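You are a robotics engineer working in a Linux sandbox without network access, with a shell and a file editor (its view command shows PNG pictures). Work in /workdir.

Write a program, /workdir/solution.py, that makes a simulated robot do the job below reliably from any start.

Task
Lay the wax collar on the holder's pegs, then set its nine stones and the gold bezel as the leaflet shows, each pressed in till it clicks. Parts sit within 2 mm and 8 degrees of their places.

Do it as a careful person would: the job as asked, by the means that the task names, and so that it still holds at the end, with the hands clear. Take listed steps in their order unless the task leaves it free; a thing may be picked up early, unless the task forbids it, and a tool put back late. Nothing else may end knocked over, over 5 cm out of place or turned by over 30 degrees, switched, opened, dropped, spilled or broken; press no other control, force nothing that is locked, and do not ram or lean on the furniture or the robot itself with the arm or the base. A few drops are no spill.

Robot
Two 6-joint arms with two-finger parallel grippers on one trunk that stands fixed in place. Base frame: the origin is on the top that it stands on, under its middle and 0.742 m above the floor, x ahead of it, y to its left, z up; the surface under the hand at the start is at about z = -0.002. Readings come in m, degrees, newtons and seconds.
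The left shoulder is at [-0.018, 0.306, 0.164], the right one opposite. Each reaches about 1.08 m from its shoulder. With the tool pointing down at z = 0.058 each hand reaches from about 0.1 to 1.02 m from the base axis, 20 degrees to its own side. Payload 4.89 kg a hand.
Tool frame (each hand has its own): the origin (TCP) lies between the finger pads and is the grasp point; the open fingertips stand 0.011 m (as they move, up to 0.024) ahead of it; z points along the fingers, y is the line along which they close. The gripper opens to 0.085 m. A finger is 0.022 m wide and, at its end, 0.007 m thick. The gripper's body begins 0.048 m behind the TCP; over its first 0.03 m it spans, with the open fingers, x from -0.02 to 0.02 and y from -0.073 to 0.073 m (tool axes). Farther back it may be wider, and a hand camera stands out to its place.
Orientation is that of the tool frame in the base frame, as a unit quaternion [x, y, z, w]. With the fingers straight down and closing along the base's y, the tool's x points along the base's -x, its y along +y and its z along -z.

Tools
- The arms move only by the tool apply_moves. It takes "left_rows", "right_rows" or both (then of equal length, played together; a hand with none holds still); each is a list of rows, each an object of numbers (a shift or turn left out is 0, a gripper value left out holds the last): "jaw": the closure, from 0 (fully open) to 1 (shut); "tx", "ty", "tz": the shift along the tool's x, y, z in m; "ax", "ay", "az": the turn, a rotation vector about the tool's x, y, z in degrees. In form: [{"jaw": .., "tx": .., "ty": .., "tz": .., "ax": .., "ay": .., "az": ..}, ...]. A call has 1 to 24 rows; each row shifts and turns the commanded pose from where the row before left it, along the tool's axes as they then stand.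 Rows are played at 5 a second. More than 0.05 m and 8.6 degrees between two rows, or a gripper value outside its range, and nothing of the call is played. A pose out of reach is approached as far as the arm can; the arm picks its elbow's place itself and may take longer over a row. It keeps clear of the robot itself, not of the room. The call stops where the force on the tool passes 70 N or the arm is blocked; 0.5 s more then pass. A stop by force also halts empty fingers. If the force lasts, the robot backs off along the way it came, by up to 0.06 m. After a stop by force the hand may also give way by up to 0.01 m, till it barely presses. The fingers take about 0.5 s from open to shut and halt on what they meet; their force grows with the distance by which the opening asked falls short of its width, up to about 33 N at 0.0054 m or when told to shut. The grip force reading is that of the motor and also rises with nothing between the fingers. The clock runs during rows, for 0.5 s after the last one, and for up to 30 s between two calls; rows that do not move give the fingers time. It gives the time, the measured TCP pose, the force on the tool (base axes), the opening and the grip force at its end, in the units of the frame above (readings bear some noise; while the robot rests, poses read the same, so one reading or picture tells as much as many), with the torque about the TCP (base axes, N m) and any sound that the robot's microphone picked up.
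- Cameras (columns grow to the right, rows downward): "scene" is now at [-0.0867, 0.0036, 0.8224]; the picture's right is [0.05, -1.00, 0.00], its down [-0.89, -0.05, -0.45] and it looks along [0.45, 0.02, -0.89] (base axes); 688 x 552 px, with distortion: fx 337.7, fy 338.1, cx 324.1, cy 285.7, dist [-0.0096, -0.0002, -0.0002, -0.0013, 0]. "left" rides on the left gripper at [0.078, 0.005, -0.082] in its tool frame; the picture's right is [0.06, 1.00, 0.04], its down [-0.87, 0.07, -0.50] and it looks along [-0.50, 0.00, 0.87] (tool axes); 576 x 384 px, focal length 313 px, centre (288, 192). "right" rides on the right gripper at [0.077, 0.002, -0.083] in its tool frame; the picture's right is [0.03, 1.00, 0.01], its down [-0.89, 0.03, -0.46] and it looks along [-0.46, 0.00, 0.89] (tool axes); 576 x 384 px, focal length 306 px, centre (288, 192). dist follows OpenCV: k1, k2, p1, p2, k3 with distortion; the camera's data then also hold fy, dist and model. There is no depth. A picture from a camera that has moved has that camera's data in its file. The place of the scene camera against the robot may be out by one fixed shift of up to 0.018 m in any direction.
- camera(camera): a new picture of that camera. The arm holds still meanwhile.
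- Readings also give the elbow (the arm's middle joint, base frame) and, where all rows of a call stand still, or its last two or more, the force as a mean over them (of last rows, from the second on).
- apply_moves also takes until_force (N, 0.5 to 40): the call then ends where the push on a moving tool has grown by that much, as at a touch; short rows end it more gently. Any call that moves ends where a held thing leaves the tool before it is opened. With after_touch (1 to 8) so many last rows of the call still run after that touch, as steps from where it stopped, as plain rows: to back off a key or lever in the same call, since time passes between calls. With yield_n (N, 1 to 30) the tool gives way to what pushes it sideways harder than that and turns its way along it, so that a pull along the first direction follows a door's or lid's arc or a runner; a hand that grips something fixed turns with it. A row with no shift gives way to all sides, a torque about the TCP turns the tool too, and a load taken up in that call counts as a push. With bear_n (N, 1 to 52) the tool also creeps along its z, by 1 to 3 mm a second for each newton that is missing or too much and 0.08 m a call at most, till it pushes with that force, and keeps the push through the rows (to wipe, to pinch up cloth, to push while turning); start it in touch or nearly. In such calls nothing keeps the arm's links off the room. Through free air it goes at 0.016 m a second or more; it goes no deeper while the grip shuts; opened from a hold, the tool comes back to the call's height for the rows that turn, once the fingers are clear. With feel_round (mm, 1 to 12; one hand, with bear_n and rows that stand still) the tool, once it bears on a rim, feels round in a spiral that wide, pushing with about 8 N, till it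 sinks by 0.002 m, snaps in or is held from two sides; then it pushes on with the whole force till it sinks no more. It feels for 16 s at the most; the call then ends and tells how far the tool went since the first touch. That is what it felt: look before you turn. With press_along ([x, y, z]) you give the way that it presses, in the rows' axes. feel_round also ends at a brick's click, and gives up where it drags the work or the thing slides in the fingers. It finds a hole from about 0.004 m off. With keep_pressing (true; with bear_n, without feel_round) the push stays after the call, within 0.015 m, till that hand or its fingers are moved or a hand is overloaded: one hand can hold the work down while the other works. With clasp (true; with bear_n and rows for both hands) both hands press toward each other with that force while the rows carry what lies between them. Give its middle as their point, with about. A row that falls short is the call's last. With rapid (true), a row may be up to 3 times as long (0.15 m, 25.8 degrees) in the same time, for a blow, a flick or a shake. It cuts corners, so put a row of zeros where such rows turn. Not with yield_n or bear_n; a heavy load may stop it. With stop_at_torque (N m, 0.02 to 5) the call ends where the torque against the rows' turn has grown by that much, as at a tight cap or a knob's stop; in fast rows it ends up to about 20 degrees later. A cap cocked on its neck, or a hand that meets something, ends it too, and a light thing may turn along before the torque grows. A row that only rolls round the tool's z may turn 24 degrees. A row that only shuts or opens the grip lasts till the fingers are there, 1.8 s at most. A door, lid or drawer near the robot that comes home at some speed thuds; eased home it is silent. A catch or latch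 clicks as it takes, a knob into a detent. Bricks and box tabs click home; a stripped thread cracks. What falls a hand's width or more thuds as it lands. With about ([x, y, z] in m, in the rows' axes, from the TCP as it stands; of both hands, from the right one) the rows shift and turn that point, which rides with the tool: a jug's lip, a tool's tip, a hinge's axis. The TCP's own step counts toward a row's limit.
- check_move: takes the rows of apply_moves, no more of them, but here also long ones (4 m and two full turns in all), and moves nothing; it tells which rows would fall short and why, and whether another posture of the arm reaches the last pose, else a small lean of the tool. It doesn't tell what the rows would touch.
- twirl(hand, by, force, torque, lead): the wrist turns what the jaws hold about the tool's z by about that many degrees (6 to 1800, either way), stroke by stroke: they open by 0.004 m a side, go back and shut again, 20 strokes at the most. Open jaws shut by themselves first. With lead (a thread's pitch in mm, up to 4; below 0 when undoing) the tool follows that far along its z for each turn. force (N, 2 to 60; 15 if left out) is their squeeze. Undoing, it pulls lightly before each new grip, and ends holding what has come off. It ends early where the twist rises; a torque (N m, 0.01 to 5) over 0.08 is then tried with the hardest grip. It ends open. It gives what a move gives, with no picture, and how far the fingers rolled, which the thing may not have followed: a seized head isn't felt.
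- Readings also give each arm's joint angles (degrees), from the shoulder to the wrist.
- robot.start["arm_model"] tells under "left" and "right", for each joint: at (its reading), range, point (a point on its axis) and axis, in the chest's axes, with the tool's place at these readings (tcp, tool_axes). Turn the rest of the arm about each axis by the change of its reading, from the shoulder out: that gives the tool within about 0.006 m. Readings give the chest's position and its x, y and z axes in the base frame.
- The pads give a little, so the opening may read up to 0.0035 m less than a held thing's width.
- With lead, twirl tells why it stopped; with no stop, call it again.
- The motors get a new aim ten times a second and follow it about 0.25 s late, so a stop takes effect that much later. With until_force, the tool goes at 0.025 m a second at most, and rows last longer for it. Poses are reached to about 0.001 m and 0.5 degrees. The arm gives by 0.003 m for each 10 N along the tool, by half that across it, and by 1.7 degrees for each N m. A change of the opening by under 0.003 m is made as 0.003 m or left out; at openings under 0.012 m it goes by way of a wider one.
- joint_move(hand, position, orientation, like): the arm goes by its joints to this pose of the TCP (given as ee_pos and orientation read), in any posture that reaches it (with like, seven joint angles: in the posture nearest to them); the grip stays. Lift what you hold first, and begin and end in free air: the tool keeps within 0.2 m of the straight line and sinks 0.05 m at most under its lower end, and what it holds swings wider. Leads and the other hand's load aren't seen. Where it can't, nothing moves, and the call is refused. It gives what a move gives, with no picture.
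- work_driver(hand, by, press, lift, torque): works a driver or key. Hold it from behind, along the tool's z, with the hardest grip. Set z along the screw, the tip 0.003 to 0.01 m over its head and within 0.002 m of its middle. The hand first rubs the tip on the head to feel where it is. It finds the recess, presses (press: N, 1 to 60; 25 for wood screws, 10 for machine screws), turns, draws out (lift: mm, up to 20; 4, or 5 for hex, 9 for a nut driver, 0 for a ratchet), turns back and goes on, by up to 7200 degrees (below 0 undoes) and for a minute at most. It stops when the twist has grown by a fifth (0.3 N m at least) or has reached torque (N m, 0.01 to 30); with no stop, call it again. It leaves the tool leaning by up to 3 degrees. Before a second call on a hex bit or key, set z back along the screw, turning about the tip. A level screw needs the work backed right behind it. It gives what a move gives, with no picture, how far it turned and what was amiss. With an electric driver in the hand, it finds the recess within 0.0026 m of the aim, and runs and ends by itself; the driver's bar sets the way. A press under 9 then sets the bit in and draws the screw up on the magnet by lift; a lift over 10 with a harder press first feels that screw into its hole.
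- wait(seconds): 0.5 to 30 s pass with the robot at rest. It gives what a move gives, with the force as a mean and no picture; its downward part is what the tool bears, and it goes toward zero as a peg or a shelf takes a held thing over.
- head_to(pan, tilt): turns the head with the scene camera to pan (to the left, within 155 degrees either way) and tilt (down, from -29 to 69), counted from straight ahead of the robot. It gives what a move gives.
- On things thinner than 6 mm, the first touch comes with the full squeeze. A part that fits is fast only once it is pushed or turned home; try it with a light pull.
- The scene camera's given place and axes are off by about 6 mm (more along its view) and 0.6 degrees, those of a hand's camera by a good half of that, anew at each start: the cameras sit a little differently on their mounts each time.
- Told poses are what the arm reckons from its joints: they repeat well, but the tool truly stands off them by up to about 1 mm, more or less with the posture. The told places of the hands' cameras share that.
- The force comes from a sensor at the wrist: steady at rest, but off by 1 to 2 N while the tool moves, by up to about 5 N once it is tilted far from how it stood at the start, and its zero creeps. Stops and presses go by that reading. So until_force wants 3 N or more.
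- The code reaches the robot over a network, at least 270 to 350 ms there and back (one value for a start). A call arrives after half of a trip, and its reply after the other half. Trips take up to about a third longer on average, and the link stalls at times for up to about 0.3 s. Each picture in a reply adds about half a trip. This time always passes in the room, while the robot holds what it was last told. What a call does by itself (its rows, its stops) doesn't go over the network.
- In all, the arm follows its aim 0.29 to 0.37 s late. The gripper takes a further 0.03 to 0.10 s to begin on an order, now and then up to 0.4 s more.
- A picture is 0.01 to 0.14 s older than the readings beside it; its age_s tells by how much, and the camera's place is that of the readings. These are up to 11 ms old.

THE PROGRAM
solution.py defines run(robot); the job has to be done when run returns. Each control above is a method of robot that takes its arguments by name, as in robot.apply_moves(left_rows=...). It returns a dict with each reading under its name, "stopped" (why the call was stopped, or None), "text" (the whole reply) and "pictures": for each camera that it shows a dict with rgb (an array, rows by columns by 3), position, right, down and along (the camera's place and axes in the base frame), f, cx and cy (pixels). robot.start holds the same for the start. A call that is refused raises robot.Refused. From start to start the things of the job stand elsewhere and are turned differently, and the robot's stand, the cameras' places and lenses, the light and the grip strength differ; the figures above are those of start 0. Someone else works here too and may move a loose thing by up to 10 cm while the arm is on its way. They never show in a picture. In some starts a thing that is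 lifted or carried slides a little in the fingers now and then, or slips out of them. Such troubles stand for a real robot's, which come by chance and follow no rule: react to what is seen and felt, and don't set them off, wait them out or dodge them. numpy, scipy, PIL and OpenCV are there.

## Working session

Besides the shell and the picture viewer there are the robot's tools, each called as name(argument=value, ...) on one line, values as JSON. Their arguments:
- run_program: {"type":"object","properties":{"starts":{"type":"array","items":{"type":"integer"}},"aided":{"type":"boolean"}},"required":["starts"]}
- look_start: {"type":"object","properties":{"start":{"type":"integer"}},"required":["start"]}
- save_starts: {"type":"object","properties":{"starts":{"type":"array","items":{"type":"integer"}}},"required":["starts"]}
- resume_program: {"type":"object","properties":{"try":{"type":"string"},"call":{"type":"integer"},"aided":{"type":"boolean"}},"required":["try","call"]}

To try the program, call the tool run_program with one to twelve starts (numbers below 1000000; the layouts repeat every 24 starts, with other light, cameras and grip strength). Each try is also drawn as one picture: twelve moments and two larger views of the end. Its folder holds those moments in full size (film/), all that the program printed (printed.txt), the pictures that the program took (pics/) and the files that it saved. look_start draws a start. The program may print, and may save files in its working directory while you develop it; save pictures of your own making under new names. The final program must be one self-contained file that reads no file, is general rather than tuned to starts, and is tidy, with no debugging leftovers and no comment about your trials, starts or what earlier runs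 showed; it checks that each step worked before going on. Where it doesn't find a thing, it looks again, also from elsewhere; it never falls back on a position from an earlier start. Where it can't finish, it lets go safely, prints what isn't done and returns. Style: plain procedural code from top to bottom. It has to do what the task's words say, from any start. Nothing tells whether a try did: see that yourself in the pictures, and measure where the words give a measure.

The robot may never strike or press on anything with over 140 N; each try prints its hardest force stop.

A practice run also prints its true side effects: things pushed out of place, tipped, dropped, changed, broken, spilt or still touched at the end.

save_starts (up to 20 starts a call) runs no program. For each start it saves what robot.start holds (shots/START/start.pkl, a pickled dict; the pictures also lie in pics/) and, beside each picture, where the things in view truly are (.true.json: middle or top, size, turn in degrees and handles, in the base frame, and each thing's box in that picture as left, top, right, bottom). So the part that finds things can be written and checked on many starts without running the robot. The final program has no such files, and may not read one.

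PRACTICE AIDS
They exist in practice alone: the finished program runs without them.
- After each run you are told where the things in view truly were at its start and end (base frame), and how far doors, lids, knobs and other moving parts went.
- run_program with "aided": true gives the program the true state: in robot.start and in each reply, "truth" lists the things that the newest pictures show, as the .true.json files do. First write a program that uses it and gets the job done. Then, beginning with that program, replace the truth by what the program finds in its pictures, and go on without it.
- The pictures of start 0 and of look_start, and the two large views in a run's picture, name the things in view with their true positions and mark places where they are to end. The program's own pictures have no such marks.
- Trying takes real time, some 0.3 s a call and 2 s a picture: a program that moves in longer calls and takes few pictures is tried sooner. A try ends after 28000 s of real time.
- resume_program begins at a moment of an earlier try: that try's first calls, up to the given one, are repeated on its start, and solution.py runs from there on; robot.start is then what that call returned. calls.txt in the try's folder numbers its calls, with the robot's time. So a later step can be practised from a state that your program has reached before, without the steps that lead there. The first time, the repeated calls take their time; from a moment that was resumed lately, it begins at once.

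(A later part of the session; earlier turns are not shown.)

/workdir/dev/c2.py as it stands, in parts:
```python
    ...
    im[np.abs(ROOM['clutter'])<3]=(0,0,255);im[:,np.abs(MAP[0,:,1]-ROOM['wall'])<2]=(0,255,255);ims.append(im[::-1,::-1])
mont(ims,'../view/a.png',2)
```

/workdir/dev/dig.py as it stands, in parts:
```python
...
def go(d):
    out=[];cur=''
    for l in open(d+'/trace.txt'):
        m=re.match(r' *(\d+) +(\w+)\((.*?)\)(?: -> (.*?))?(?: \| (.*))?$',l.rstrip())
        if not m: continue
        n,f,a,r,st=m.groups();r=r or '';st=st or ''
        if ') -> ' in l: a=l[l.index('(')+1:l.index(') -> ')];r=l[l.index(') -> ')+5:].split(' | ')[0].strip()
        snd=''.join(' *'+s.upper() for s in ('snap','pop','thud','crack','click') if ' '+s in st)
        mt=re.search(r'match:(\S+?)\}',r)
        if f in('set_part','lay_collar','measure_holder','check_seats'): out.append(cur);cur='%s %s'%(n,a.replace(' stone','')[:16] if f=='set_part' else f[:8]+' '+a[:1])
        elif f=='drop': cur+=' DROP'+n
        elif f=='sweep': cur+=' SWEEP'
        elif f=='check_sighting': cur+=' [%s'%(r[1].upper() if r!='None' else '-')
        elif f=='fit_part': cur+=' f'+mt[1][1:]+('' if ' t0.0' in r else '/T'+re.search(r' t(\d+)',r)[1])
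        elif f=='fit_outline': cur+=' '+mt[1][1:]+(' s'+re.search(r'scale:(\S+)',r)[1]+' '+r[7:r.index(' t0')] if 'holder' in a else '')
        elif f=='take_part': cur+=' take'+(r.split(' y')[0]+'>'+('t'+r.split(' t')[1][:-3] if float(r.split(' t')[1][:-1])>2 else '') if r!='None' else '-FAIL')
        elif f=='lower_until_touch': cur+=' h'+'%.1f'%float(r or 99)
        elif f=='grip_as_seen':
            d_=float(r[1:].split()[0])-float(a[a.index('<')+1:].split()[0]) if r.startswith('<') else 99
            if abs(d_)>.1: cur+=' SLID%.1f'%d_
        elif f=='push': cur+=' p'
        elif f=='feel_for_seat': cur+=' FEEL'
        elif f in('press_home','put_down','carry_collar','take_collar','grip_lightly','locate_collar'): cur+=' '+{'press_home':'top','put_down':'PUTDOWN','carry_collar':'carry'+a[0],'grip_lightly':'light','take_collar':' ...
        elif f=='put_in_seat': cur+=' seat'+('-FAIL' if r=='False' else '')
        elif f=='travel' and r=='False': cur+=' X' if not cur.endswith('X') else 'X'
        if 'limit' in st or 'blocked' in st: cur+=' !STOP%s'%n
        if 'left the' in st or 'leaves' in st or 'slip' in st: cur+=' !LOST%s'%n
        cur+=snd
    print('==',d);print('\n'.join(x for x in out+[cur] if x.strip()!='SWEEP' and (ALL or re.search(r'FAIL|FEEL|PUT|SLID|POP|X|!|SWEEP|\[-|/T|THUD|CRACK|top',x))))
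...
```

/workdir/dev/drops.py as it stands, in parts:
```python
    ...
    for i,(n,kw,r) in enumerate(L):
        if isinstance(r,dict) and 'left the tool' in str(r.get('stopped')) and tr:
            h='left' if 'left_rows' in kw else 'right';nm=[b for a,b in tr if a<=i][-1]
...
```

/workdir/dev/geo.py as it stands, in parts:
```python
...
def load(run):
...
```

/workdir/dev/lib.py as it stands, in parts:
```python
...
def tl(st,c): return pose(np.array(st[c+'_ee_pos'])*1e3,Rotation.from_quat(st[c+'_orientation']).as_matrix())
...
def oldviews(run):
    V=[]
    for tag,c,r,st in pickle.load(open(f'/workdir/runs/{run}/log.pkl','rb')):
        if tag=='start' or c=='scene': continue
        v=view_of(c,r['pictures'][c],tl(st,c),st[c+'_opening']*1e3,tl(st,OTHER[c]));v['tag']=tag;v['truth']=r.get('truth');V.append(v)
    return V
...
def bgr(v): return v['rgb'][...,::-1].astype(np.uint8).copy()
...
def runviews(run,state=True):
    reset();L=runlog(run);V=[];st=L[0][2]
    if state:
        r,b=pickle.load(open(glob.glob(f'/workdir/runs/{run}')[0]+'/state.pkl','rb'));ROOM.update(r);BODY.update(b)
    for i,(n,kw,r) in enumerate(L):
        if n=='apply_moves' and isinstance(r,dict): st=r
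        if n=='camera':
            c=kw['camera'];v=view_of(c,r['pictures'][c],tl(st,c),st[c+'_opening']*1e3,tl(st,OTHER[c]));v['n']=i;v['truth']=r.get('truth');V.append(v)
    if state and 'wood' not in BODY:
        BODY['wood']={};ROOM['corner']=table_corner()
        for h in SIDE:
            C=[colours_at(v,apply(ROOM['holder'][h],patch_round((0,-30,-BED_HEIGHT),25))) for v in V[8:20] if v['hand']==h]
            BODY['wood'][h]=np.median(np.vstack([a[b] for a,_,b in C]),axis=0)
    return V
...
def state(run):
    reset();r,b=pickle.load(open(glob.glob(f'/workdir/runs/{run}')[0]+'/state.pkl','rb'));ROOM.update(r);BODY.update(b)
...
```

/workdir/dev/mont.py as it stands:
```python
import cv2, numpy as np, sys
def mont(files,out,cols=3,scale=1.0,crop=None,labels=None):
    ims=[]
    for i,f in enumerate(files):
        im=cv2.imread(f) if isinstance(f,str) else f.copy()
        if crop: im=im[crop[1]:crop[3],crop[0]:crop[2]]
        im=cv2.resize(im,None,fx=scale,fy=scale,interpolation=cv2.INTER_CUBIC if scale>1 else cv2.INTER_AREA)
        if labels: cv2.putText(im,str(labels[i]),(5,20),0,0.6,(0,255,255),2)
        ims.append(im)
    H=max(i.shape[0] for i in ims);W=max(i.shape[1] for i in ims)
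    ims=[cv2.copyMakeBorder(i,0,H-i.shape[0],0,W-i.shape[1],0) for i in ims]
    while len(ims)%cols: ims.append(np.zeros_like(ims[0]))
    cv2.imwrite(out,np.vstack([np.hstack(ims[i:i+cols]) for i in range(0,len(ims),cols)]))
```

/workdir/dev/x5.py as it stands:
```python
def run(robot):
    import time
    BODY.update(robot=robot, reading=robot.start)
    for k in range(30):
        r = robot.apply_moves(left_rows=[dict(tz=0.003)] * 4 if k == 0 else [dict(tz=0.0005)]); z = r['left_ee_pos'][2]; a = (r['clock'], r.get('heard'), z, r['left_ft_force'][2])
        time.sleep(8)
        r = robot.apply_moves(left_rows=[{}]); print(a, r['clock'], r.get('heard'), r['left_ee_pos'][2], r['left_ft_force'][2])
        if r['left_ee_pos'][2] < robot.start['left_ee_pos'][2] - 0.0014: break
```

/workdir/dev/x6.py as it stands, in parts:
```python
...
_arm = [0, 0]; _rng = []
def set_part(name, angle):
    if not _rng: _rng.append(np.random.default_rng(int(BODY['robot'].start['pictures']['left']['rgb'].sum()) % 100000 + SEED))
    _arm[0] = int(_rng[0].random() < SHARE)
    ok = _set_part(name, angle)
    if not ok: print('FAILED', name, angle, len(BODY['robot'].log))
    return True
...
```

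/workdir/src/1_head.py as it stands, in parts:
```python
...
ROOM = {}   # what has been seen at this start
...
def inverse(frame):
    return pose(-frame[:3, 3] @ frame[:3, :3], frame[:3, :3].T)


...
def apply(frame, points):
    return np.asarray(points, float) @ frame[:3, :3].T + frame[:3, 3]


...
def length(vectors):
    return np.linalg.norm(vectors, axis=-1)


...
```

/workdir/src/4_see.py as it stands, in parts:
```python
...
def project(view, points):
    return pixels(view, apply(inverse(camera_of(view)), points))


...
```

run_program(starts=[4,5,22,13,16,17,18,19,21,23], aided=true)

```text
start 4: the program ran to its end; ended at 2719 s after 1316 calls; force stops 0; side effects: none; picture: runs/034_start4/film.png
truly, at the start (base frame, m): wax collar model middle [0.315, 0.317, 0.009], turned -46.0 degrees; large oval stone middle [0.455, -0.353, -0.002], turned 141.0 degrees; square stone middle [0.257, -0.181, 0.004], turned -22.0 degrees; small oval stone middle [0.092, -0.002, -0.003], turned -28.0 degrees; small oval stone middle [0.424, -0.172, -0.003], turned -33.0 degrees; round stone middle [0.147, -0.132, -0.003], turned 60.0 degrees; round stone middle [0.41, -0.27, -0.003], turned 89.0 degrees; small round stone middle [0.409, -0.219, -0.003], turned -106.0 degrees; small round stone middle [0.434, 0.044, -0.003], turned 3.0 degrees; beaded bezel middle [0.26, -0.35, -0.004], turned 69.0 degrees; leaflet middle [0.599, 0.029, 0.126], turned -97.0 degrees; shellac jar middle [0.611, -0.353, 0.045], turned -95.0 degrees; talc jar middle [0.523, -0.695, 0.045], turned -154.0 degrees
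truly, at the end (base frame, m): wax collar model middle [0.311, 0.073, 0.025], turned -96.0 degrees; large oval stone middle [0.278, 0.077, 0.031], turned -96.0 degrees; square stone middle [0.257, -0.181, 0.004], turned -22.0 degrees; square stone middle [0.14, -0.345, -0.003], turned 103.0 degrees; small oval stone middle [0.092, -0.002, -0.003], turned -28.0 degrees; small oval stone middle [0.303, 0.13, 0.031], turned 84.0 degrees; small round stone middle [0.345, 0.156, 0.031], turned -61.0 degrees; beaded bezel middle [0.278, 0.077, 0.029], turned 85.0 degrees
FAILED square stone 20.2 285
FAILED square stone -20.2 345
FAILED small oval stone 37.45 635
FAILED round stone -53.7 1220
The collar is laid and all parts are in.
calls 1317 pictures 259 snaps 6 clock 2719.1 cpu 138

start 5: the program ran to its end; ended at 2158 s after 1108 calls; force stops 0; side effects: none; picture: runs/034_start5/film.png
truly, at the start (base frame, m): 
truly, at the end (base frame, m): wax collar model middle [0.304, 0.056, 0.031], turned -94.0 degrees; large oval stone middle [0.273, 0.058, 0.037], turned 84.0 degrees; square stone middle [0.298, 0.092, 0.036], turned 58.0 degrees; square stone middle [0.194, -0.079, 0.005], turned 151.0 degrees; small oval stone middle [0.287, 0.004, 0.036], turned 84.0 degrees; small oval stone middle [0.294, 0.11, 0.036], turned 85.0 degrees; round stone middle [0.303, -0.015, 0.036], turned -156.0 degrees; round stone middle [0.313, 0.126, 0.036], turned 25.0 degrees; small round stone middle [0.334, 0.136, 0.036], turned 103.0 degrees; small round stone middle [0.322, -0.028, 0.036], turned 10.0 degrees; beaded bezel middle [0.273, 0.058, 0.035], turned 86.0 degrees
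FAILED square stone 20.2 553
FAILED square stone -20.2 812
The collar is laid and all parts are in.
calls 1109 pictures 177 snaps 8 clock 2158.0 cpu 106

start 22: the program ran to its end; ended at 1945 s after 967 calls; force stops 0; side effects: none; picture: runs/034_start22/film.png
truly, at the start (base frame, m): wax collar model middle [0.282, 0.279, 0.012], turned -86.0 degrees; large oval stone middle [0.22, -0.322, 0.0], turned 42.0 degrees; square stone middle [0.405, -0.293, 0.005], turned -27.0 degrees; square stone middle [0.251, -0.176, 0.0], turned -99.0 degrees; small oval stone middle [0.32, 0.124, 0.0], turned -158.0 degrees; small oval stone middle [0.397, -0.447, 0.0], turned -12.0 degrees; round stone middle [0.254, -0.245, 0.0], turned -68.0 degrees; round stone middle [0.439, -0.161, 0.0], turned 139.0 degrees; small round stone middle [0.43, -0.003, 0.0], turned -128.0 degrees; small round stone middle [0.448, -0.35, 0.005], turned 179.0 degrees; beaded bezel middle [0.244, -0.381, -0.002], turned 22.0 degrees; leaflet middle [0.558, 0.103, 0.138], turned -84.0 degrees; shellac jar middle [0.751, -0.421, 0.046], turned -135.0 degrees; stone sorting board middle [0.407, -0.316, -0.003], turned -87.0 degrees
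truly, at the end (base frame, m): wax collar model middle [0.332, -0.048, 0.026], turned -83.0 degrees; large oval stone middle [0.301, -0.052, 0.032], turned 97.0 degrees; square stone middle [0.31, -0.081, 0.032], turned -83.0 degrees; square stone middle [0.302, -0.021, 0.032], turned 7.0 degrees; small oval stone middle [0.325, -0.103, 0.032], turned -82.0 degrees; small oval stone middle [0.312, 0.004, 0.032], turned 97.0 degrees; round stone middle [0.327, 0.024, 0.032], turned -107.0 degrees; round stone middle [0.345, -0.118, 0.032], turned 125.0 degrees; small round stone middle [0.449, -0.039, 0.0], turned -118.0 degrees; small round stone middle [0.366, -0.127, 0.032], turned -76.0 degrees; beaded bezel middle [0.301, -0.052, 0.03], turned 97.0 degrees
FAILED small round stone -68.8 966
The collar is laid and all parts are in.
calls 968 pictures 218 snaps 9 clock 1944.5 cpu 110

start 13: the program ran to its end; ended at 2804 s after 1453 calls; force stops 0; side effects: none; picture: runs/034_start13/film.png
truly, at the start (base frame, m): wax collar model middle [0.214, 0.294, 0.01], turned -84.0 degrees; large oval stone middle [0.136, 0.017, -0.001], turned -108.0 degrees; square stone middle [0.352, -0.134, -0.002], turned 158.0 degrees; square stone middle [0.185, 0.023, -0.002], turned 116.0 degrees; small oval stone middle [0.114, -0.108, -0.002], turned 81.0 degrees; small oval stone middle [0.204, -0.045, -0.002], turned -146.0 degrees; round stone middle [0.229, -0.139, -0.002], turned -129.0 degrees; round stone middle [0.393, -0.127, -0.002], turned 11.0 degrees; small round stone middle [0.217, -0.107, -0.002], turned -148.0 degrees; small round stone middle [0.431, -0.238, -0.002], turned 139.0 degrees; beaded bezel middle [0.588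, -0.233, -0.003], turned -123.0 degrees; shellac jar middle [0.652, -0.377, 0.041], turned -133.0 degrees; leaflet middle [0.559, 0.042, 0.118], turned -77.0 degrees; talc jar middle [0.663, -0.778, 0.041], turned -80.0 degrees
truly, at the end (base frame, m): wax collar model middle [0.304, 0.013, 0.025], turned -89.0 degrees; large oval stone middle [0.271, 0.012, 0.032], turned -89.0 degrees; square stone middle [0.277, -0.019, 0.031], turned -179.0 degrees; square stone middle [0.276, 0.044, 0.031], turned 92.0 degrees; small oval stone middle [0.291, -0.043, 0.031], turned 93.0 degrees; small oval stone middle [0.288, 0.069, 0.031], turned -88.0 degrees; round stone middle [0.306, 0.087, 0.031], turned 78.0 degrees; beaded bezel middle [0.271, 0.012, 0.03], turned 91.0 degrees; shellac jar middle [0.652, -0.377, 0.041], turned -133.0 degrees; leaflet middle [0.558, 0.042, 0.118], turned -77.0 degrees; stone sorting board middle [0.321, -0.278, -0.004], turned -94.0 degrees
FAILED small round stone -68.8 1156
FAILED large oval stone 0.0 1454
Stopped: the left arm cannot be taken out of the way
Not done: gold bezel, square stone, square stone, small oval stone, small oval stone, round stone, round stone, small round stone
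calls 1454 pictures 337 snaps 9 clock 2803.1 cpu 173

start 16: the program ran to its end; ended at 1803 s after 873 calls; force stops 0; side effects: none; picture: runs/034_start16/film.png
truly, at the start (base frame, m): wax collar model middle [0.219, 0.304, 0.014], turned -171.0 degrees; large oval stone middle [0.46, -0.411, 0.003], turned 90.0 degrees; square stone middle [0.435, -0.285, 0.003], turned 117.0 degrees; square stone middle [0.367, -0.14, 0.003], turned -90.0 degrees; small oval stone middle [0.186, -0.024, 0.003], turned 0.0 degrees; round stone middle [0.394, -0.016, 0.003], turned 59.0 degrees; beaded bezel middle [0.272, -0.315, 0.007], turned -92.0 degrees; leaflet middle [0.56, -0.015, 0.137], turned -88.0 degrees; shellac jar middle [0.632, -0.458, 0.049], turned -154.0 degrees; stone sorting board middle [0.33, -0.266, 0.001], turned -90.0 degrees; talc jar middle [0.645, -0.761, 0.049], turned -146.0 degrees
truly, at the end (base frame, m): wax collar model middle [0.294, 0.016, 0.029], turned -87.0 degrees; large oval stone middle [0.263, 0.014, 0.035], turned 91.0 degrees; square stone middle [0.266, 0.044, 0.034], turned -177.0 degrees; square stone middle [0.269, -0.015, 0.034], turned -88.0 degrees; small oval stone middle [0.278, 0.068, 0.034], turned 93.0 degrees; small oval stone middle [0.283, -0.038, 0.034], turned -88.0 degrees; round stone middle [0.294, 0.086, 0.034], turned 91.0 degrees; round stone middle [0.301, -0.054, 0.034], turned -57.0 degrees; small round stone middle [0.313, 0.098, 0.034], turned -28.0 degrees; beaded bezel middle [0.263, 0.014, 0.033], turned -87.0 degrees
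The collar is laid and all parts are in.
calls 874 pictures 145 snaps 11 clock 1803.1 cpu 86

start 17: the program ran to its end; ended at 4325 s after 2225 calls; force stops 3, the hardest at 116 N; side effects: none; picture: runs/034_start17/film.png
truly, at the start (base frame, m): wax collar model middle [0.242, 0.344, 0.013], turned 117.0 degrees; large oval stone middle [0.224, -0.009, 0.002], turned -20.0 degrees; square stone middle [0.141, -0.143, 0.001], turned -94.0 degrees; square stone middle [0.207, 0.06, 0.001], turned -119.0 degrees; small oval stone middle [0.339, -0.302, 0.001], turned 119.0 degrees; small oval stone middle [0.26, -0.132, 0.001], turned 177.0 degrees; round stone middle [0.429, 0.069, 0.001], turned -141.0 degrees; small round stone middle [0.231, -0.263, 0.001], turned -49.0 degrees; small round stone middle [0.378, -0.405, 0.001], turned 63.0 degrees; beaded bezel middle [0.446, -0.071, 0.0], turned 24.0 degrees; leaflet middle [0.582, 0.123, 0.138], turned -81.0 degrees; stone sorting board middle [0.44, -0.267, -0.001], turned -87.0 degrees; shellac jar middle [0.686, -0.296, 0.047], turned -137.0 degrees; talc jar middle [0.753, -0.709, 0.047], turned -132.0 degrees
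truly, at the end (base frame, m): wax collar model middle [0.307, 0.038, 0.029], turned -84.0 degrees; large oval stone middle [0.439, -0.001, 0.002], turned 96.0 degrees; square stone middle [0.276, 0.066, 0.035], turned 96.0 degrees; square stone middle [0.283, 0.003, 0.035], turned -174.0 degrees; small oval stone middle [0.345, 0.051, 0.019], turned 68.0 degrees; small oval stone middle [0.288, 0.091, 0.035], turned -69.0 degrees; round stone middle [0.303, 0.112, 0.035], turned -102.0 degrees; round stone middle [0.319, -0.036, 0.035], turned 129.0 degrees; small round stone middle [0.231, -0.263, 0.001], turned -49.0 degrees; small round stone middle [0.341, -0.045, 0.035], turned 102.0 degrees; beaded bezel middle [0.274, 0.034, 0.033], turned 96.0 degrees
FAILED large oval stone 0.0 391
FAILED small oval stone 37.45 728
FAILED small oval stone -37.45 1094
FAILED small round stone -68.8 2224
The collar is laid and all parts are in.
calls 2226 pictures 515 snaps 6 clock 4324.6 cpu 233

start 18: the program ran to its end; ended at 3082 s after 1624 calls; force stops 0; side effects: none; picture: runs/034_start18/film.png
truly, at the start (base frame, m): wax collar model middle [0.321, 0.337, 0.015], turned -93.0 degrees; large oval stone middle [0.46, -0.252, 0.004], turned 45.0 degrees; square stone middle [0.366, -0.02, 0.004], turned -86.0 degrees; square stone middle [0.378, -0.331, 0.004], turned -127.0 degrees; small oval stone middle [0.097, -0.242, 0.004], turned -164.0 degrees; small oval stone middle [0.115, 0.107, 0.004], turned 9.0 degrees; round stone middle [0.158, -0.014, 0.004], turned 62.0 degrees; beaded bezel middle [0.444, -0.196, 0.002], turned -83.0 degrees; shellac jar middle [0.613, -0.364, 0.048], turned -46.0 degrees; leaflet middle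 [0.523, 0.099, 0.13], turned -101.0 degrees; talc jar middle [0.568, -0.671, 0.048], turned -70.0 degrees; stone sorting board middle [0.281, -0.208, 0.001], turned -101.0 degrees
truly, at the end (base frame, m): wax collar model middle [0.262, 0.045, 0.031], turned -93.0 degrees; large oval stone middle [0.228, 0.047, 0.038], turned 87.0 degrees; square stone middle [0.232, 0.015, 0.037], turned -3.0 degrees; square stone middle [0.236, 0.079, 0.037], turned 177.0 degrees; small oval stone middle [0.25, 0.102, 0.037], turned -93.0 degrees; small oval stone middle [0.244, -0.01, 0.037], turned -93.0 degrees; round stone middle [0.408, 0.154, 0.004], turned 153.0 degrees; round stone middle [0.262, -0.03, 0.037], turned 46.0 degrees; small round stone middle [0.168, 0.162, 0.004], turned -145.0 degrees; small round stone middle [0.391, 0.166, 0.004], turned -173.0 degrees; beaded bezel middle [0.228, 0.047, 0.036], turned -93.0 degrees
FAILED round stone -53.7 708
FAILED small round stone 68.8 1053
FAILED small round stone -68.8 1623
The collar is laid and all parts are in.
calls 1625 pictures 379 snaps 7 clock 3082.2 cpu 172

start 19: the program ran to its end; ended at 9140 s after 4558 calls; force stops 2, the hardest at 88 N; side effects: none; picture: runs/034_start19/film.png
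truly, at the start (base frame, m): wax collar model middle [0.233, 0.314, 0.01], turned -88.0 degrees; large oval stone middle [0.437, -0.337, -0.001], turned -168.0 degrees; square stone middle [0.285, -0.259, 0.005], turned 178.0 degrees; square stone middle [0.504, -0.204, -0.001], turned 62.0 degrees; small oval stone middle [0.181, -0.1, -0.001], turned -108.0 degrees; small oval stone middle [0.361, -0.3, 0.005], turned -99.0 degrees; round stone middle [0.42, -0.416, -0.001], turned -141.0 degrees; round stone middle [0.323, -0.422, -0.001], turned 43.0 degrees; small round stone middle [0.513, -0.273, -0.001], turned 17.0 degrees; small round stone middle [0.429, -0.239, -0.001], turned -4.0 degrees; beaded bezel middle [0.381, -0.125, -0.003], turned 69.0 degrees; leaflet middle [0.517, 0.087, 0.127], turned -83.0 degrees; shellac jar middle [0.635, -0.362, 0.045], turned -149.0 degrees; stone sorting board middle [0.318, -0.242, -0.004], turned -94.0 degrees; talc jar middle [0.654, -0.732, 0.045], turned -141.0 degrees
truly, at the end (base frame, m): wax collar model middle [0.401, 0.086, 0.005], turned 56.0 degrees; large oval stone middle [0.428, 0.068, 0.008], turned -126.0 degrees; square stone middle [0.441, 0.097, 0.005], turned -35.0 degrees; square stone middle [0.406, 0.045, 0.01], turned 56.0 degrees; small oval stone middle [0.443, 0.123, 0.005], turned 55.0 degrees; small oval stone middle [0.396, 0.0, 0.0], turned -150.0 degrees; round stone middle [0.283, -0.035, 0.017], turned -104.0 degrees; round stone middle [0.364, 0.048, 0.0], turned 162.0 degrees; small round stone middle [0.304, -0.078, 0.028], turned 29.0 degrees; small round stone middle [0.304, -0.131, -0.001], turned -146.0 degrees; beaded bezel middle [0.239, 0.003, 0.026], turned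 93.0 degrees
FAILED round stone -53.7 1123
FAILED small round stone 68.8 1432
FAILED large oval stone 0.0 1728
FAILED gold bezel 0.0 2081
FAILED large oval stone 0.0 2339
FAILED small round stone 68.8 2646
FAILED square stone 20.2 2931
FAILED square stone -20.2 3156
FAILED small oval stone 37.45 3416
FAILED large oval stone 0.0 3660
FAILED gold bezel 0.0 3999
FAILED square stone 20.2 4313
FAILED square stone -20.2 4557
Not done: small round stone, small oval stone, round stone, round stone, small round stone
calls 4559 pictures 1046 snaps 7 clock 9139.5 cpu 454

start 21: the program ran to its end; ended at 2769 s after 1451 calls; force stops 1, the hardest at 70 N; side effects: none; picture: runs/034_start21/film.png
truly, at the start (base frame, m): wax collar model middle [0.36, 0.377, 0.014], turned -142.0 degrees; large oval stone middle [0.411, 0.132, 0.003], turned 87.0 degrees; square stone middle [0.235, 0.004, 0.003], turned -48.0 degrees; square stone middle [0.301, -0.164, 0.009], turned 173.0 degrees; small oval stone middle [0.177, -0.076, 0.003], turned -140.0 degrees; small oval stone middle [0.452, -0.392, 0.003], turned -167.0 degrees; round stone middle [0.433, -0.163, 0.003], turned 48.0 degrees; round stone middle [0.491, -0.353, 0.003], turned 142.0 degrees; small round stone middle [0.21, 0.085, 0.003], turned 19.0 degrees; small round stone middle [0.066, -0.128, 0.003], turned 40.0 degrees; beaded bezel middle [0.263, -0.327, 0.007], turned -166.0 degrees; leaflet middle [0.58, 0.143, 0.137], turned -98.0 degrees; shellac jar middle [0.662, -0.441, 0.046], turned -149.0 degrees; stone sorting board middle [0.304, -0.238, 0.0], turned -84.0 degrees; model rest middle [0.36, 0.375, 0.004], turned -129.0 degrees
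truly, at the end (base frame, m): wax collar model middle [0.391, 0.281, 0.014], turned -66.0 degrees; large oval stone middle [0.361, 0.267, 0.021], turned 115.0 degrees; square stone middle [0.379, 0.24, 0.02], turned -66.0 degrees; square stone middle [0.353, 0.299, 0.02], turned 24.0 degrees; small oval stone middle [0.401, 0.223, 0.02], turned -66.0 degrees; small oval stone middle [0.355, 0.327, 0.02], turned -65.0 degrees; round stone middle [0.425, 0.214, 0.02], turned 105.0 degrees; round stone middle [0.364, 0.351, 0.02], turned -127.0 degrees; small round stone middle [0.348, 0.152, 0.032], turned -31.0 degrees; small round stone middle [0.432, 0.231, 0.005], turned 126.0 degrees; beaded bezel middle [0.361, 0.267, 0.018], turned 113.0 degrees
FAILED small round stone 68.8 999
FAILED small round stone -68.8 1450
The collar is laid and all parts are in.
calls 1452 pictures 303 snaps 8 clock 2769.2 cpu 141

start 23: the program ran to its end; ended at 3513 s after 1826 calls; force stops 0; side effects: none; picture: runs/034_start23/film.png
truly, at the start (base frame, m): wax collar model middle [0.299, 0.372, 0.016], turned -85.0 degrees; large oval stone middle [0.218, 0.173, 0.005], turned -139.0 degrees; square stone middle [0.338, -0.099, 0.01], turned -31.0 degrees; square stone middle [0.23, 0.099, 0.005], turned 10.0 degrees; small oval stone middle [0.474, 0.102, 0.005], turned 79.0 degrees; small oval stone middle [0.394, -0.099, 0.01], turned 84.0 degrees; round stone middle [0.122, -0.142, 0.005], turned 160.0 degrees; round stone middle [0.19, -0.268, 0.005], turned 90.0 degrees; small round stone middle [0.372, -0.166, 0.01], turned -38.0 degrees; small round stone middle [0.323, -0.332, 0.005], turned -143.0 degrees; beaded bezel middle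 [0.449, -0.219, 0.003], turned 103.0 degrees; leaflet middle [0.598, 0.14, 0.127], turned -96.0 degrees; shellac jar middle [0.616, -0.327, 0.05], turned -123.0 degrees; model rest middle [0.295, 0.375, 0.006], turned -90.0 degrees; stone paper carton middle [0.677, 0.57, 0.036], turned -126.0 degrees
truly, at the end (base frame, m): wax collar model middle [0.323, 0.088, 0.03], turned -95.0 degrees; large oval stone middle [0.292, 0.09, 0.037], turned -95.0 degrees; square stone middle [0.295, 0.06, 0.036], turned -95.0 degrees; square stone middle [0.3, 0.12, 0.036], turned -5.0 degrees; small oval stone middle [0.305, 0.036, 0.036], turned 84.0 degrees; small oval stone middle [0.315, 0.141, 0.036], turned 84.0 degrees; round stone middle [0.333, 0.157, 0.036], turned 85.0 degrees; round stone middle [0.321, 0.018, 0.036], turned -47.0 degrees; small round stone middle [0.34, 0.005, 0.036], turned -118.0 degrees; small round stone middle [0.323, -0.332, 0.005], turned -143.0 degrees; beaded bezel middle [0.292, 0.09, 0.035], turned 85.0 degrees
FAILED small round stone -68.8 1825
The collar is laid and all parts are in.
calls 1827 pictures 472 snaps 9 clock 3512.8 cpu 208
```

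```bash
cd /workdir/dev && cat > dr2.py <<'EOF'
"""each drop of a stress run: where the part went, and what followed"""
from lib import *
import re
for d in sorted(sum((glob.glob('/workdir/runs/'+a) for a in sys.argv[1:]),[]),key=lambda d:int(d.split('start')[-1])):
    L=pickle.load(open(d+'/log.pkl','rb'));state(d[14:]);T=open(d+'/trace.txt').read().split('\n');nm=None
    sp=[(int(l.split()[0]),l.split('(')[1].split(')')[0],l.split('-> ')[-1]) for l in T if ' set_part(' in l]+[(len(L),'','')]
    failed={int(l.split()[-1]) for l in open(d+'/printed.txt') if l.startswith('FAILED')}
    drops=[int(l.split()[0]) for l in T if ' drop(' in l]+[i for i,l in enumerate(L) if isinstance(l[2],dict) and 'left the tool' in str(l[2].get('stopped'))]
    for i in sorted(drops):
        k=max([j for j,s in enumerate(sp) if s[0]<=i] or [-1])
        if k<0: print(d[14:],i,'collar');continue
        nm=sp[k][1];key={'gold':'beaded bezel'}.get(nm.split()[0],' '.join(nm.split()[:-1]))
        old={tuple(t['centre']) for l in L[:i] if isinstance(l[2],dict) for t in l[2].get('truth') or [] if t['name']==key}
        new=next(((t['centre'],t['tilt']) for l in L[i:] if l[0]=='camera' for t in l[2].get('truth') or [] if t['name']==key and min(length(np.subtract(t['centre'],o)) for o in old)>.004),None)
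        r=[l for l in L[:i+1] if l[0]=='apply_moves'][-1];h='left' if 'left_rows' in r[1] else 'right';p=tl(r[2],h)[:3,3]
        H=inverse(ROOM['holder'][h])
        print(d[23:],i,nm[:11],'FAIL' if sp[k+1][0] in failed else 'ok',sp[k+1][0]-i,'at',apply(H,p)[:2].round(),*(('to',apply(H,np.array(new[0])*1e3).round(),'tilt',new[1],'d',length((np.array(new[0])*1e3-p)[:2]).round()) if new else ()))
EOF
python dr2.py '034*'
```

```text
4 128 large oval  ok 33 at [99. 23.] to [128.  46. -23.] tilt 0 d 38.0
4 129 large oval  ok 32 at [99. 23.] to [  0. -93.  28.] tilt 0 d 152.0
4 362 small oval  FAIL 273 at [ 79. -52.] to [-62.  61. -25.] tilt 180 d 181.0
4 795 small oval  ok 78 at [-11. -11.] to [-57. -75.  27.] tilt 0 d 78.0
4 892 round stone ok 59 at [111. -21.] to [ 76.  75. -24.] tilt 0 d 102.0
4 990 round stone FAIL 230 at [  7. -62.] to [ 29. -65.  -5.] tilt 141 d 23.0
4 1240 small round ok 49 at [ 82. -28.] to [ 87. -35.  27.] tilt 0 d 8.0
5 131 large oval  ok 80 at [83.  5.]
5 155 large oval  ok 56 at [ 51. -27.]
5 229 gold bezel  ok 59 at [ 64. -12.]
5 307 square ston FAIL 246 at [  51. -113.]
5 957 round stone ok 54 at [-72. -53.]
5 1030 small round ok 48 at [ 83. -32.]
13 175 gold bezel  ok 84 at [137. -60.] to [166.  77. -25.] tilt 180 d 141.0
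13 258 gold bezel  ok 1 at [  0. -93.]
13 278 square ston ok 32 at [  24. -100.] to [ 33. -86.  27.] tilt 0 d 17.0
13 460 small round ok 24 at [128.  -0.] to [ 87. -33.  27.] tilt 0 d 52.0
13 502 small round ok 725 at [-13. -65.]
13 1173 small round ok 54 at [  0. -92.]
16 131 large oval  ok 32 at [ 83. -43.] to [ -2. -88.  28.] tilt 0 d 96.0
16 183 gold bezel  ok 108 at [ -0. -89.] to [ -1. -88.  26.] tilt 0 d 1.0
16 197 gold bezel  ok 94 at [ -1. -88.] to [ -1. -88.  26.] tilt 0 d 0.0
16 283 gold bezel  ok 8 at [ -1. -88.]
16 334 square ston ok 32 at [ 14. -55.] to [-30. -83.  26.] tilt 0 d 52.0
16 463 round stone ok 215 at [ 60. -43.] to [ 71. -52.  27.] tilt 180 d 14.0
16 697 round stone ok 30 at [-72. -51.] to [-71. -51.  26.] tilt 1 d 1.0
16 771 small round ok 103 at [-64. -28.] to [-149.   47.  -23.] tilt 90 d 113.0
17 130 large oval  FAIL 261 at [ -0. -98.] to [-127.   68.  -24.] tilt 180 d 209.0
17 410 gold bezel  ok 56 at [ -0. -94.] to [ -1. -92.   7.] tilt 0 d 1.0
17 485 square ston ok 32 at [  69. -132.] to [-32. -87.   9.] tilt 0 d 111.0
17 536 square ston ok 63 at [-32. -88.] to [-32. -87.   9.] tilt 0 d 1.0
17 618 small oval  FAIL 110 at [ 56. -74.] to [ -9. -20.  -7.] tilt 0 d 85.0
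17 851 small oval  FAIL 243 at [-56. -75.] to [ -9. -21.  -6.] tilt 0 d 72.0
17 1137 round stone ok 31 at [ 50. -75.] to [-76. -57.  27.] tilt 0 d 127.0
17 1188 small round ok 121 at [ 86. -34.] to [ 87. -34.  27.] tilt 0 d 1.0
18 154 gold bezel  ok 62 at [ 47. -87.] to [-11. -20.  -7.] tilt 0 d 89.0
18 177 gold bezel  ok 39 at [-51.  15.] to [-11. -20.  -7.] tilt 0 d 53.0
18 214 gold bezel  ok 2 at [ -0. -94.]
18 235 square ston ok 25 at [ 38. -37.] to [ 32. -88.  28.] tilt 0 d 51.0
18 279 square ston ok 25 at [-32. -89.] to [-33. -88.  28.] tilt 0 d 0.0
18 322 small oval  ok 26 at [ -37. -180.] to [ -49. -196.  -23.] tilt 0 d 20.0
18 369 small oval  ok 31 at [-57. -75.] to [-57. -75.  27.] tilt 0 d 1.0
18 419 round stone ok 32 at [ 74. -99.] to [ 75. -56.  27.] tilt 1 d 43.0
18 469 round stone FAIL 239 at [ 30. -15.] to [-21.  18. -24.] tilt 140 d 60.0
18 495 round stone FAIL 213 at [-51.  39.] to [-35.  35. -23.] tilt 180 d 17.0
18 726 small round FAIL 327 at [ 88. -34.] to [-128.   62.  -23.] tilt 90 d 236.0
18 1499 small round ok 126 at [-67. -84.] to [-128.   57.  -23.] tilt 171 d 154.0
19 127 large oval  ok 118 at [ 60. -26.] to [ 13.  62. -23.] tilt 180 d 100.0
19 263 gold bezel  ok 111 at [  0. -91.] to [  46. -208.  -25.] tilt 0 d 126.0
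19 393 square ston ok 31 at [ 73. -70.] to [ 31. -86.  27.] tilt 0 d 45.0
19 484 square ston ok 96 at [-31. -86.] to [-30. -86.  28.] tilt 0 d 1.0
19 651 round stone ok 25 at [217.   6.] to [ 74. -55.  27.] tilt 0 d 155.0
19 695 round stone FAIL 428 at [99.  4.] to [-73. -54.  27.] tilt 180 d 181.0
19 1141 small round ok 331 at [ 84. -34.] to [ 85. -33.  27.] tilt 0 d 1.0
19 1792 gold bezel  ok 299 at [ -2. -91.] to [ -10. -172.  -15.] tilt 14 d 81.0
19 3319 small oval  ok 122 at [ 14. -45.] to [  35. -184.  -23.] tilt 138 d 140.0
19 3688 gold bezel  FAIL 311 at [ -0. -91.]
21 157 large oval  ok 48 at [ -1. -94.] to [-151.   56.  -23.] tilt 0 d 212.0
21 224 gold bezel  ok 85 at [267. -71.] to [315. -79. -19.] tilt 0 d 49.0
21 225 gold bezel  ok 84 at [267. -71.] to [ 275. -119.  -19.] tilt 0 d 49.0
21 252 gold bezel  ok 57 at [201. -61.] to [ 275. -119.  -19.] tilt 0 d 94.0
21 275 gold bezel  ok 34 at [ 251. -109.] to [ -0. -94.  27.] tilt 0 d 252.0
21 376 square ston ok 58 at [-15. -82.] to [-31. -89.  27.] tilt 0 d 18.0
21 505 round stone ok 25 at [ 76. -56.] to [ 75. -56.  28.] tilt 0 d 1.0
21 574 small round FAIL 425 at [ 100. -112.] to [ 88. -34.  27.] tilt 1 d 79.0
22 157 gold bezel  ok 114 at [  0. -89.] to [ -37. -161.  -24.] tilt 180 d 82.0
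22 270 gold bezel  ok 1 at [ -0. -91.]
22 320 square ston ok 47 at [-31. -84.] to [ -13. -167.  -22.] tilt 0 d 85.0
22 467 round stone ok 40 at [-45. -53.] to [-72. -54.  26.] tilt 0 d 27.0
22 552 small round ok 416 at [-73. -13.]
23 126 large oval  ok 38 at [ -1. -88.] to [  0. -88.  27.] tilt 0 d 1.0
23 183 gold bezel  ok 32 at [ 49. -33.] to [  0. -86.  25.] tilt 0 d 72.0
23 240 square ston ok 31 at [  27. -106.] to [ 30. -83.  27.] tilt 0 d 24.0
23 364 small oval  ok 61 at [44. -9.] to [-52. -70.  27.] tilt 1 d 115.0
23 446 round stone ok 32 at [173. -65.] to [ 71. -52.  27.] tilt 1 d 102.0
23 497 round stone ok 25 at [-57. -52.] to [-70. -51.  27.] tilt 0 d 14.0
23 536 small round ok 109 at [248.  14.] to [262.  29. -17.] tilt 0 d 21.0
23 553 small round ok 92 at [263.  29.] to [264.  35. -17.] tilt 0 d 5.0
23 570 small round ok 75 at [265.  37.] to [179.  18. -16.] tilt 90 d 88.0
23 591 small round ok 54 at [127.  -8.] to [106.  69. -22.] tilt 0 d 80.0
23 1012 small round ok 815 at [-53. -66.]
```

```bash
cd /workdir/dev && python dig.py 034_start4 034_start5 034_start22 034_start16 | cut -c1-900
```

```text
== /workdir/runs/034_start4
111 large oval 0.00 [R f.87 take<-0.2 -0.0 27.7> .79 h-4.5 seat-FAIL X DROP129 [- [R f.98 take<-0.2 -0.0 28.4> .85 h-4.7 seat .93 h1.4 p
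161 gold bezel 0.00 [L f.86 take<-0.3 0.0 27.9> .88 h-5.5 seat .76 h1.7 p top h1.0 p
197 square 20.20 [L f.62 f.72/T57 take-FAIL [L f.96/T46 take-FAIL [L f.73/T9 take-FAIL [L f.62 f.69/T58 f.59 take-FAIL X [L X f.75/T51 take-FAIL [L X f.70/T49 f.72/T49 take-FAIL [L f.95/T46 take-FAIL [L f.93/T46 take-FAIL [L f.92/T50 take-FAIL [L f.94/T45 take-FAIL
285 square -20.20 [L f.93/T45 take-FAIL [L f.95/T46 take-FAIL [L f.94/T45 take-FAIL [L f.93/T46 take-FAIL [L f.94/T45 take-FAIL [L f.94/T45 take-FAIL [L f.93/T46 take-FAIL [L f.94/T46 take-FAIL [L f.94/T45 take-FAIL [L f.94/T45 take-FAIL
345 small oval 37.45 [L f.97 take<0.4 -0.0 28.6> .94 h-4.9 seat-FAIL X DROP362 [- [R f.71 take<7.1 -0.0 28.4> .60 h-5.3 PUTDOWN h-0.2 [R f.76 take<-0.1 0.0 28.7> .82 h-5.8 seat SLID-1.2 .94 h0.0 p top-FAIL h-0.1 p [R f.77 take<6.2 0.0 17.4> .85 h-6.3 take<6.2 0.0 17.4> .80 h-0.8 PUTDOWN h8.7 [R f.81/T38 take<-9.0 0.0 23.4>t58 .79 h-1.8 PUTDOWN h2.3 [R f.71 take<1.7 0.0 18.4>t34 .87 h-6.1 take<1.7 0.0 18.4>t34 .88 h-0.4 PUTDOWN X h4.8 [R f.75 take<2.7 0.0 18.1>t35 .82 h-6.7 take<2.7 0.0 18.1>t35 .86 h-0.9 PUTDOWN X h5.8 [R f.79 take<2.7 -0.0 17.5>t35 .87 h-6.5 take<2.7 -0.0 17.5>t35 .86 h-0.4 PUTDOWN X h6.0 [R f.77 take<2.5 0.0 18.0>t35 .85 h-6.3 take<2.5 0.0 18.0>t35 .84 h-0.6 PUTDOWN X h5.7 [R f.82 take<2.3 0.0 18.0>t34 .86 h-6.5 take<2.3 0.0 18.0>t34 .87 h-0.4 PUTDOWN h5.6
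635 small oval -37.4 [R f.84 take<2.2 -0.0 18.3>t34 .86 h-6.4 take<2.2 -0.0 18.3>t34 .88 h-0.7 PUTDOWN h5.4 [R f.83 take<2.2 -0.0 18.4>t35 .83 h-6.3 take<2.2 -0.0 18.4>t35 .89 h-0.8 PUTDOWN h5.2 [R f.84 take<2.0 -0.0 18.2>t34 .84 h-6.9 take<2.0 -0.0 18.2>t34 .83 h-0.9 PUTDOWN h5.3 [R f.89/T39 take<-9.3 -0.0 16.5>t39 .81 h-2.3 PUTDOWN h-0.1 [R f.89/T83 take<-10.9 0.0 20.5>t83 .86 h-2.8 PUTDOWN h-1.6 [R f.96 take<0.3 -0.0 28.5> .93 h-4.1 seat-FAIL X DROP795 [- [R f.91 take<-0.2 -0.0 28.0> .90 h-5.1 PUTDOWN h-0.2 [R f.92/T11 take<-6.5 0.0 25.3>t10 .78 h-0.3 PUTDOWN h2.1 [R f.86 take<0.3 0.0 28.3> .83 h-4.1 seat .97 h2.0 p
873 round 53.70 [R f.87 take<-0.2 -0.0 28.3> .92 h-4.0 seat-FAIL X DROP892 [- [R f.90/T89 take<-11.3 0.0 21.0>t89 .76 h-4.1 PUTDOWN h-1.0 [R f.93 take<-0.0 -0.0 28.1> .86 h-3.9 seat .82 h1.5 p
951 round -53.70 [R f.98 take-FAIL .12 [- [R f.88 take<-0.0 0.0 28.2> .80 h-4.1 seat-FAIL X DROP990 [- f.55/T82 f.44 f.53/T24 [- [- SWEEP [- [- [- [- [- [- SWEEP [- [- [- [- [- [- SWEEP [- [- [- [- [- [-
1220 small round 68.8 [R f.95 take<-0.1 -0.0 28.4> .89 h-4.1 seat-FAIL X DROP1240 [- f.46 f.38 [- f.44 f.49/T77 f.41 [R f.98 take<0.2 -0.0 28.4> .92 h-4.3 seat .53 h1.8 p
== /workdir/runs/034_start5
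113 large oval 0.00 [R f.89 take<-0.3 -0.0 28.1> .95 h-4.3 seat-FAIL X DROP131 [- [R f.96 take<0.1 0.0 28.3> .87 h-4.3 seat-FAIL X !LOST154 *THUD [- [R f.90 take<0.2 0.0 28.3> .72 h-4.5 PUTDOWN h-0.0 [R f.82 take<0.1 -0.0 28.7> .74 h-4.1 seat .95 h1.4 p
211 gold bezel 0.00 [R f.84 take<0.1 -0.0 27.4> .83 h-5.0 seat-FAIL X !LOST228 [- f.35 [R f.78 take<4.4 -0.0 20.1>t35 .91 h-1.5 PUTDOWN h9.8 [R f.85 take<0.1 -0.0 27.3> .84 h-4.3 seat .87 h1.8 p
288 square 20.20 [R f.99 take<0.2 -0.0 28.1> .80 h-4.2 seat-FAIL X DROP307 [- [R f.83 take<2.4 -0.0 18.4>t34 .82 h-6.6 take<2.4 -0.0 18.4>t34 .86 h-0.7 PUTDOWN h7.1 [R f.90/T35 take<-8.8 -0.0 24.5>t35 .93 h-3.5 PUTDOWN h2.9 [R f.91/T54 take<-9.1 -0.0 23.8>t54 .80 h-3.7 PUTDOWN h5.0 [R f.89/T10 take<-7.2 -0.0 25.3>t10 .89 h-3.1 PUTDOWN h1.9 [R f.90 take<2.1 0.0 18.8>t35 .88 h-6.6 take<2.1 0.0 18.8>t35 .93 h-0.5 PUTDOWN h6.9 [R f.85 take<-0.6 0.0 28.6> .83 h-5.8 seat .60 h0.3 p top-FAIL h-0.1 p [R f.70 f.68 f.66 take-FAIL .58 h-6.9 take-FAIL .57 h-0.9 [R f.72/T23 take-FAIL .46 h3.7 [R f.67 f.69 f.71 take-FAIL .77 h-7.0 take-FAIL .48 h-1.1
553 square -20.20 [R f.84/T16 take<-7.5 0.0 24.9>t16 .52 h-1.1 PUTDOWN h3.3 [R f.90/T13 take<-7.4 -0.0 25.1>t13 .69 h-3.3 PUTDOWN h2.5 [R f.92/T9 take<-7.2 0.0 25.0>t29 .65 h-1.9 PUTDOWN h2.2 [R f.80 take<2.2 0.0 18.7>t35 .82 h-6.7 take<2.2 0.0 18.7>t35 .94 h-0.5 PUTDOWN h7.0 [R f.92/T12 take<-7.1 0.0 24.7>t13 .77 h-2.7 PUTDOWN h2.4 [R f.90/T9 take<-7.2 0.0 25.0>t9 .88 h-3.5 PUTDOWN h2.0 [R f.90 take<0.6 -0.0 28.3> .88 h-5.9 seat-FAIL SLID-5.8 .72 PUTDOWN h-0.1 [R f.91 take<-0.1 0.0 28.1> .88 h-6.2 seat .64 h0.5 p top-FAIL h-0.1 p [R f.74 take-FAIL .81 h-6.6 take-FAIL .60 h-0.7 [R f.66 f.68 f.70 take-FAIL .68 h-6.9 take-FAIL .52 h-0.6
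839 small oval -37.4 [L f.82 take<-6.9 -0.0 28.3> .96 h-4.7 PUTDOWN h-0.5 [L f.95 take<-0.2 0.0 28.3> .92 h-4.4 seat .98 h3.4 FEEL *SNAP
889 round 53.70 [L f.93/T9 take<-6.9 -0.0 25.7>t9 .75 h-0.6 PUTDOWN h1.3 [L f.90 take<-0.0 -0.0 28.2> .86 h-4.1 seat .76 h1.9 p
938 round -53.70 [L f.89 take<0.1 -0.0 27.8> .71 h-4.5 seat-FAIL X DROP957 [- [L f.93/T84 take<-11.2 -0.0 20.7>t84 .80 h-3.0 PUTDOWN h-1.4 [L f.85 take<0.2 0.0 28.2> .73 h-4.4 seat .78 h1.9 p
1011 small round 68.8 [L f.92 take<0.3 -0.0 28.3> .81 h-3.9 seat-FAIL X DROP1030 [L f.81 take<-7.3 -0.0 28.3> .90 h-4.2 PUTDOWN h-0.5 [L f.92 take<-0.0 -0.0 28.3> .83 h-4.3 seat .93 h2.0 p
== /workdir/runs/034_start22
138 gold bezel 0.00 [L f.80 take<0.3 0.0 27.6> .75 h-5.4 seat-FAIL X DROP157 [- f.35 [L f.72/T11 take<-5.5 -0.0 15.4>t11 .55 h-6.8 PUTDOWN h-0.2 [L f.96 take<4.2 -0.0 20.1>t35 .95 h-1.6 PUTDOWN h9.1 [L f.84/T18 take<-7.3 0.0 24.3>t18 .70 h-6.9 PUTDOWN h-0.4 [L f.81 take<-0.5 0.0 26.6> .90 h-5.0 seat .35 h2.5 FEEL p top h1.1 p !LOST270
271 square 20.20 [- [L f.87 take<0.4 0.0 28.6> .78 h-4.4 seat .78 h2.0 p
302 square -20.20 [L f.92 take<-0.0 -0.0 28.0> .95 h-4.8 seat-FAIL X DROP320 [L f.78/T18 take<-7.3 -0.0 24.9>t18 .66 h-5.2 PUTDOWN h1.4 [L f.99 take<0.4 -0.0 27.8> .86 h-4.7 seat .59 h2.0 p
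447 round -53.70 [R f.90 take<0.4 -0.0 28.3> .85 h-3.9 seat-FAIL X DROP467 [R f.85/T11 take-FAIL .65 h8.2 [R f.83 take<-0.1 0.0 28.3> .60 h-3.9 seat .55 h2.1 p
533 small round -68. [R f.90 take<0.1 0.0 28.7> .67 h-4.1 seat-FAIL X DROP552 [- f.47/T48 f.42/T77 f.42/T28 [- f.58/T71 f.55/T79 f.43/T63 [- f.55/T58 f.48/T58 f.46 [- f.52/T70 f.45/T64 f.40/T58 [R f.59/T40 f.57/T66 f.56/T62 take-FAIL .36 [R f.64/T51 f.58/T52 f.56/T56 take-FAIL .37 [- f.51/T61 f.47/T63 f.41/T85 [- f.41 f.39 [- f.60/T67 f.57/T57 f.53/T56 [- f.55/T84 f.39 [- [- f.54/T20 f.45 f.47 SWEEP [- f.50/T80 f.32 [- [- f.45/T43 f.35 [- f.48/T50 f.35/T13 [- f.46/T88 f.45/T77 f.45/T81 [- SWEEP [- f.55/T84 f.46/T86 f.40/T77 [- f.48/T57 f.42/T46 f.31 [- f.45/T60 f.47/T83 f.45/T87 [- f.49/T64 f.46/T49 f.39/T83 [- f.52/T87 f.49/T84 f.37 [- f.44 f.44/T51 f.39/T55 SWEEP [- [- [- [- [- [- f.54/T65 f.44/T44 f.40
== /workdir/runs/034_start16
113 large oval 0.00 [R f.95 take<-0.3 0.0 28.2> .69 h-3.9 seat-FAIL X DROP131 [- [R f.96 take<-3.5 -0.0 27.6> .92 h-1.2 seat .70 h1.5 p
163 gold bezel 0.00 [L f.71 take<-0.4 0.0 28.0> .88 h-6.0 seat-FAIL X DROP183 [L f.74 take-FAIL .83 h-3.5 !LOST197 *POP [L f.77 take-FAIL .86 h-3.6 [L f.76 take-FAIL .80 h-3.9 [L f.76 take-FAIL .80 h-4.1 [L f.74 take<0.1 0.0 26.9> .87 h-10.5 seat .47 h1.1 p top h0.4 p !LOST283 top h0.4 p
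315 square -20.20 [L f.99 take<-0.2 -0.0 28.5> .79 h-4.2 seat-FAIL X DROP334 [- [L f.97 take<-0.0 0.0 28.7> .92 h-4.9 seat .58 h1.0 p
366 small oval 37.45 [L f.96 take<-0.3 0.0 28.7> XXXX .89 h-4.4 PUTDOWN h-0.3 [L f.98 take<-0.2 0.0 28.4> .71 h-4.8 seat .92 h1.2 p
444 round 53.70 [L f.94 take<-0.0 0.0 28.6> .98 h-3.8 seat-FAIL X DROP463 [- [L f.88 take<0.7 0.0 28.2> .81 h-5.7 seat .93 h0.2 p top-FAIL h-1.2 p [L f.78/T14 take<-6.9 -0.0 25.6>t14 .52 h-0.6 PUTDOWN h1.2 [L f.80 take<0.1 0.0 28.6> .90 h-5.7 seat .91 h-0.5 p top-FAIL h-0.7 p [L f.80 take<0.0 -0.0 28.8> .72 h-3.7 seat .79 h2.6 FEEL .72 h2.5 FEEL p top-FAIL h-0.4 p [L f.73 take<1.6 0.0 19.6>t34 .77 h-7.1 take<1.6 0.0 19.6>t34 .54 h-1.2 PUTDOWN h6.7 [L f.82/T87 take<-10.3 0.0 20.2>t87 .83 h-3.2 PUTDOWN h-0.4 [L f.86 take<0.1 -0.0 28.5> .75 h-4.7 seat .82 h1.2 p
678 round -53.70 [L f.87 take<-0.0 -0.0 29.1> .62 h-4.0 seat-FAIL X DROP697 [- [L f.98 take<-0.3 -0.0 28.4> .86 h-4.3 seat .76 h2.8 FEEL *SNAP
752 small round -68. [L f.92 take<-0.6 0.0 28.5> .89 h-4.0 seat-FAIL X DROP771 [- f.43/T72 f.44/T75 f.39 [- f.47/T61 f.43 f.36 [L f.69/T86 f.75/T89 take<10.6 -0.0 21.3>t89 .78 h-2.5 PUTDOWN h-0.8 [L f.91/T88 take<-10.6 0.0 21.4>t88 .87 h-2.5 PUTDOWN h-0.1 [L f.90 take<-0.2 0.0 28.4> .97 h-4.9 seat .61 h1.7 p
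```

```bash
cd /workdir/dev && cat > v1.py <<'EOF'
"""v1.py RUN n0 n1 x y z [half]: crops round a point"""
from lib import *
run=sys.argv[1];n0,n1=map(int,sys.argv[2:4]);p=np.array(list(map(float,sys.argv[4:7])));half=int(sys.argv[7]) if len(sys.argv)>7 else 60
V=[v for v in runviews(run) if n0<=v['n']<=n1][:8];ims=[]
for v in V:
    z=400/(2*half);c=project(v,p)-half
    im=cv2.warpAffine(bgr(v),np.array([[z,0,-z*c[0]],[0,z,-z*c[1]]],float),(400,400),flags=cv2.INTER_CUBIC)
    cv2.putText(im,str(v['n']),(5,20),0,.6,(0,255,255),2);ims.append(im)
mont(ims,'../view/a.png',4,1)
EOF
grep -n "check_sighting" ../runs/034_start4/trace.txt | sed -n 5,7p | cut -c1-200; python v1.py 034_start4 197 222 257 -181 4 60
```

```text
192: 197  check_sighting(square stone [138.0, -348.0, 0.1]) -> (left <143.5 -345.1 -3.3 y-166.5 t57.0> view)
204: 208  check_sighting(square stone [139.77, -345.96, -0.78]) -> (left <141.5 -345.1 -5.2 y-76.9 t46.2> view)
212: 214  check_sighting(square stone [138.21, -345.86, -2.01]) -> (left <140.1 -346.5 -7.1 y102.8 t9.7> view)
```

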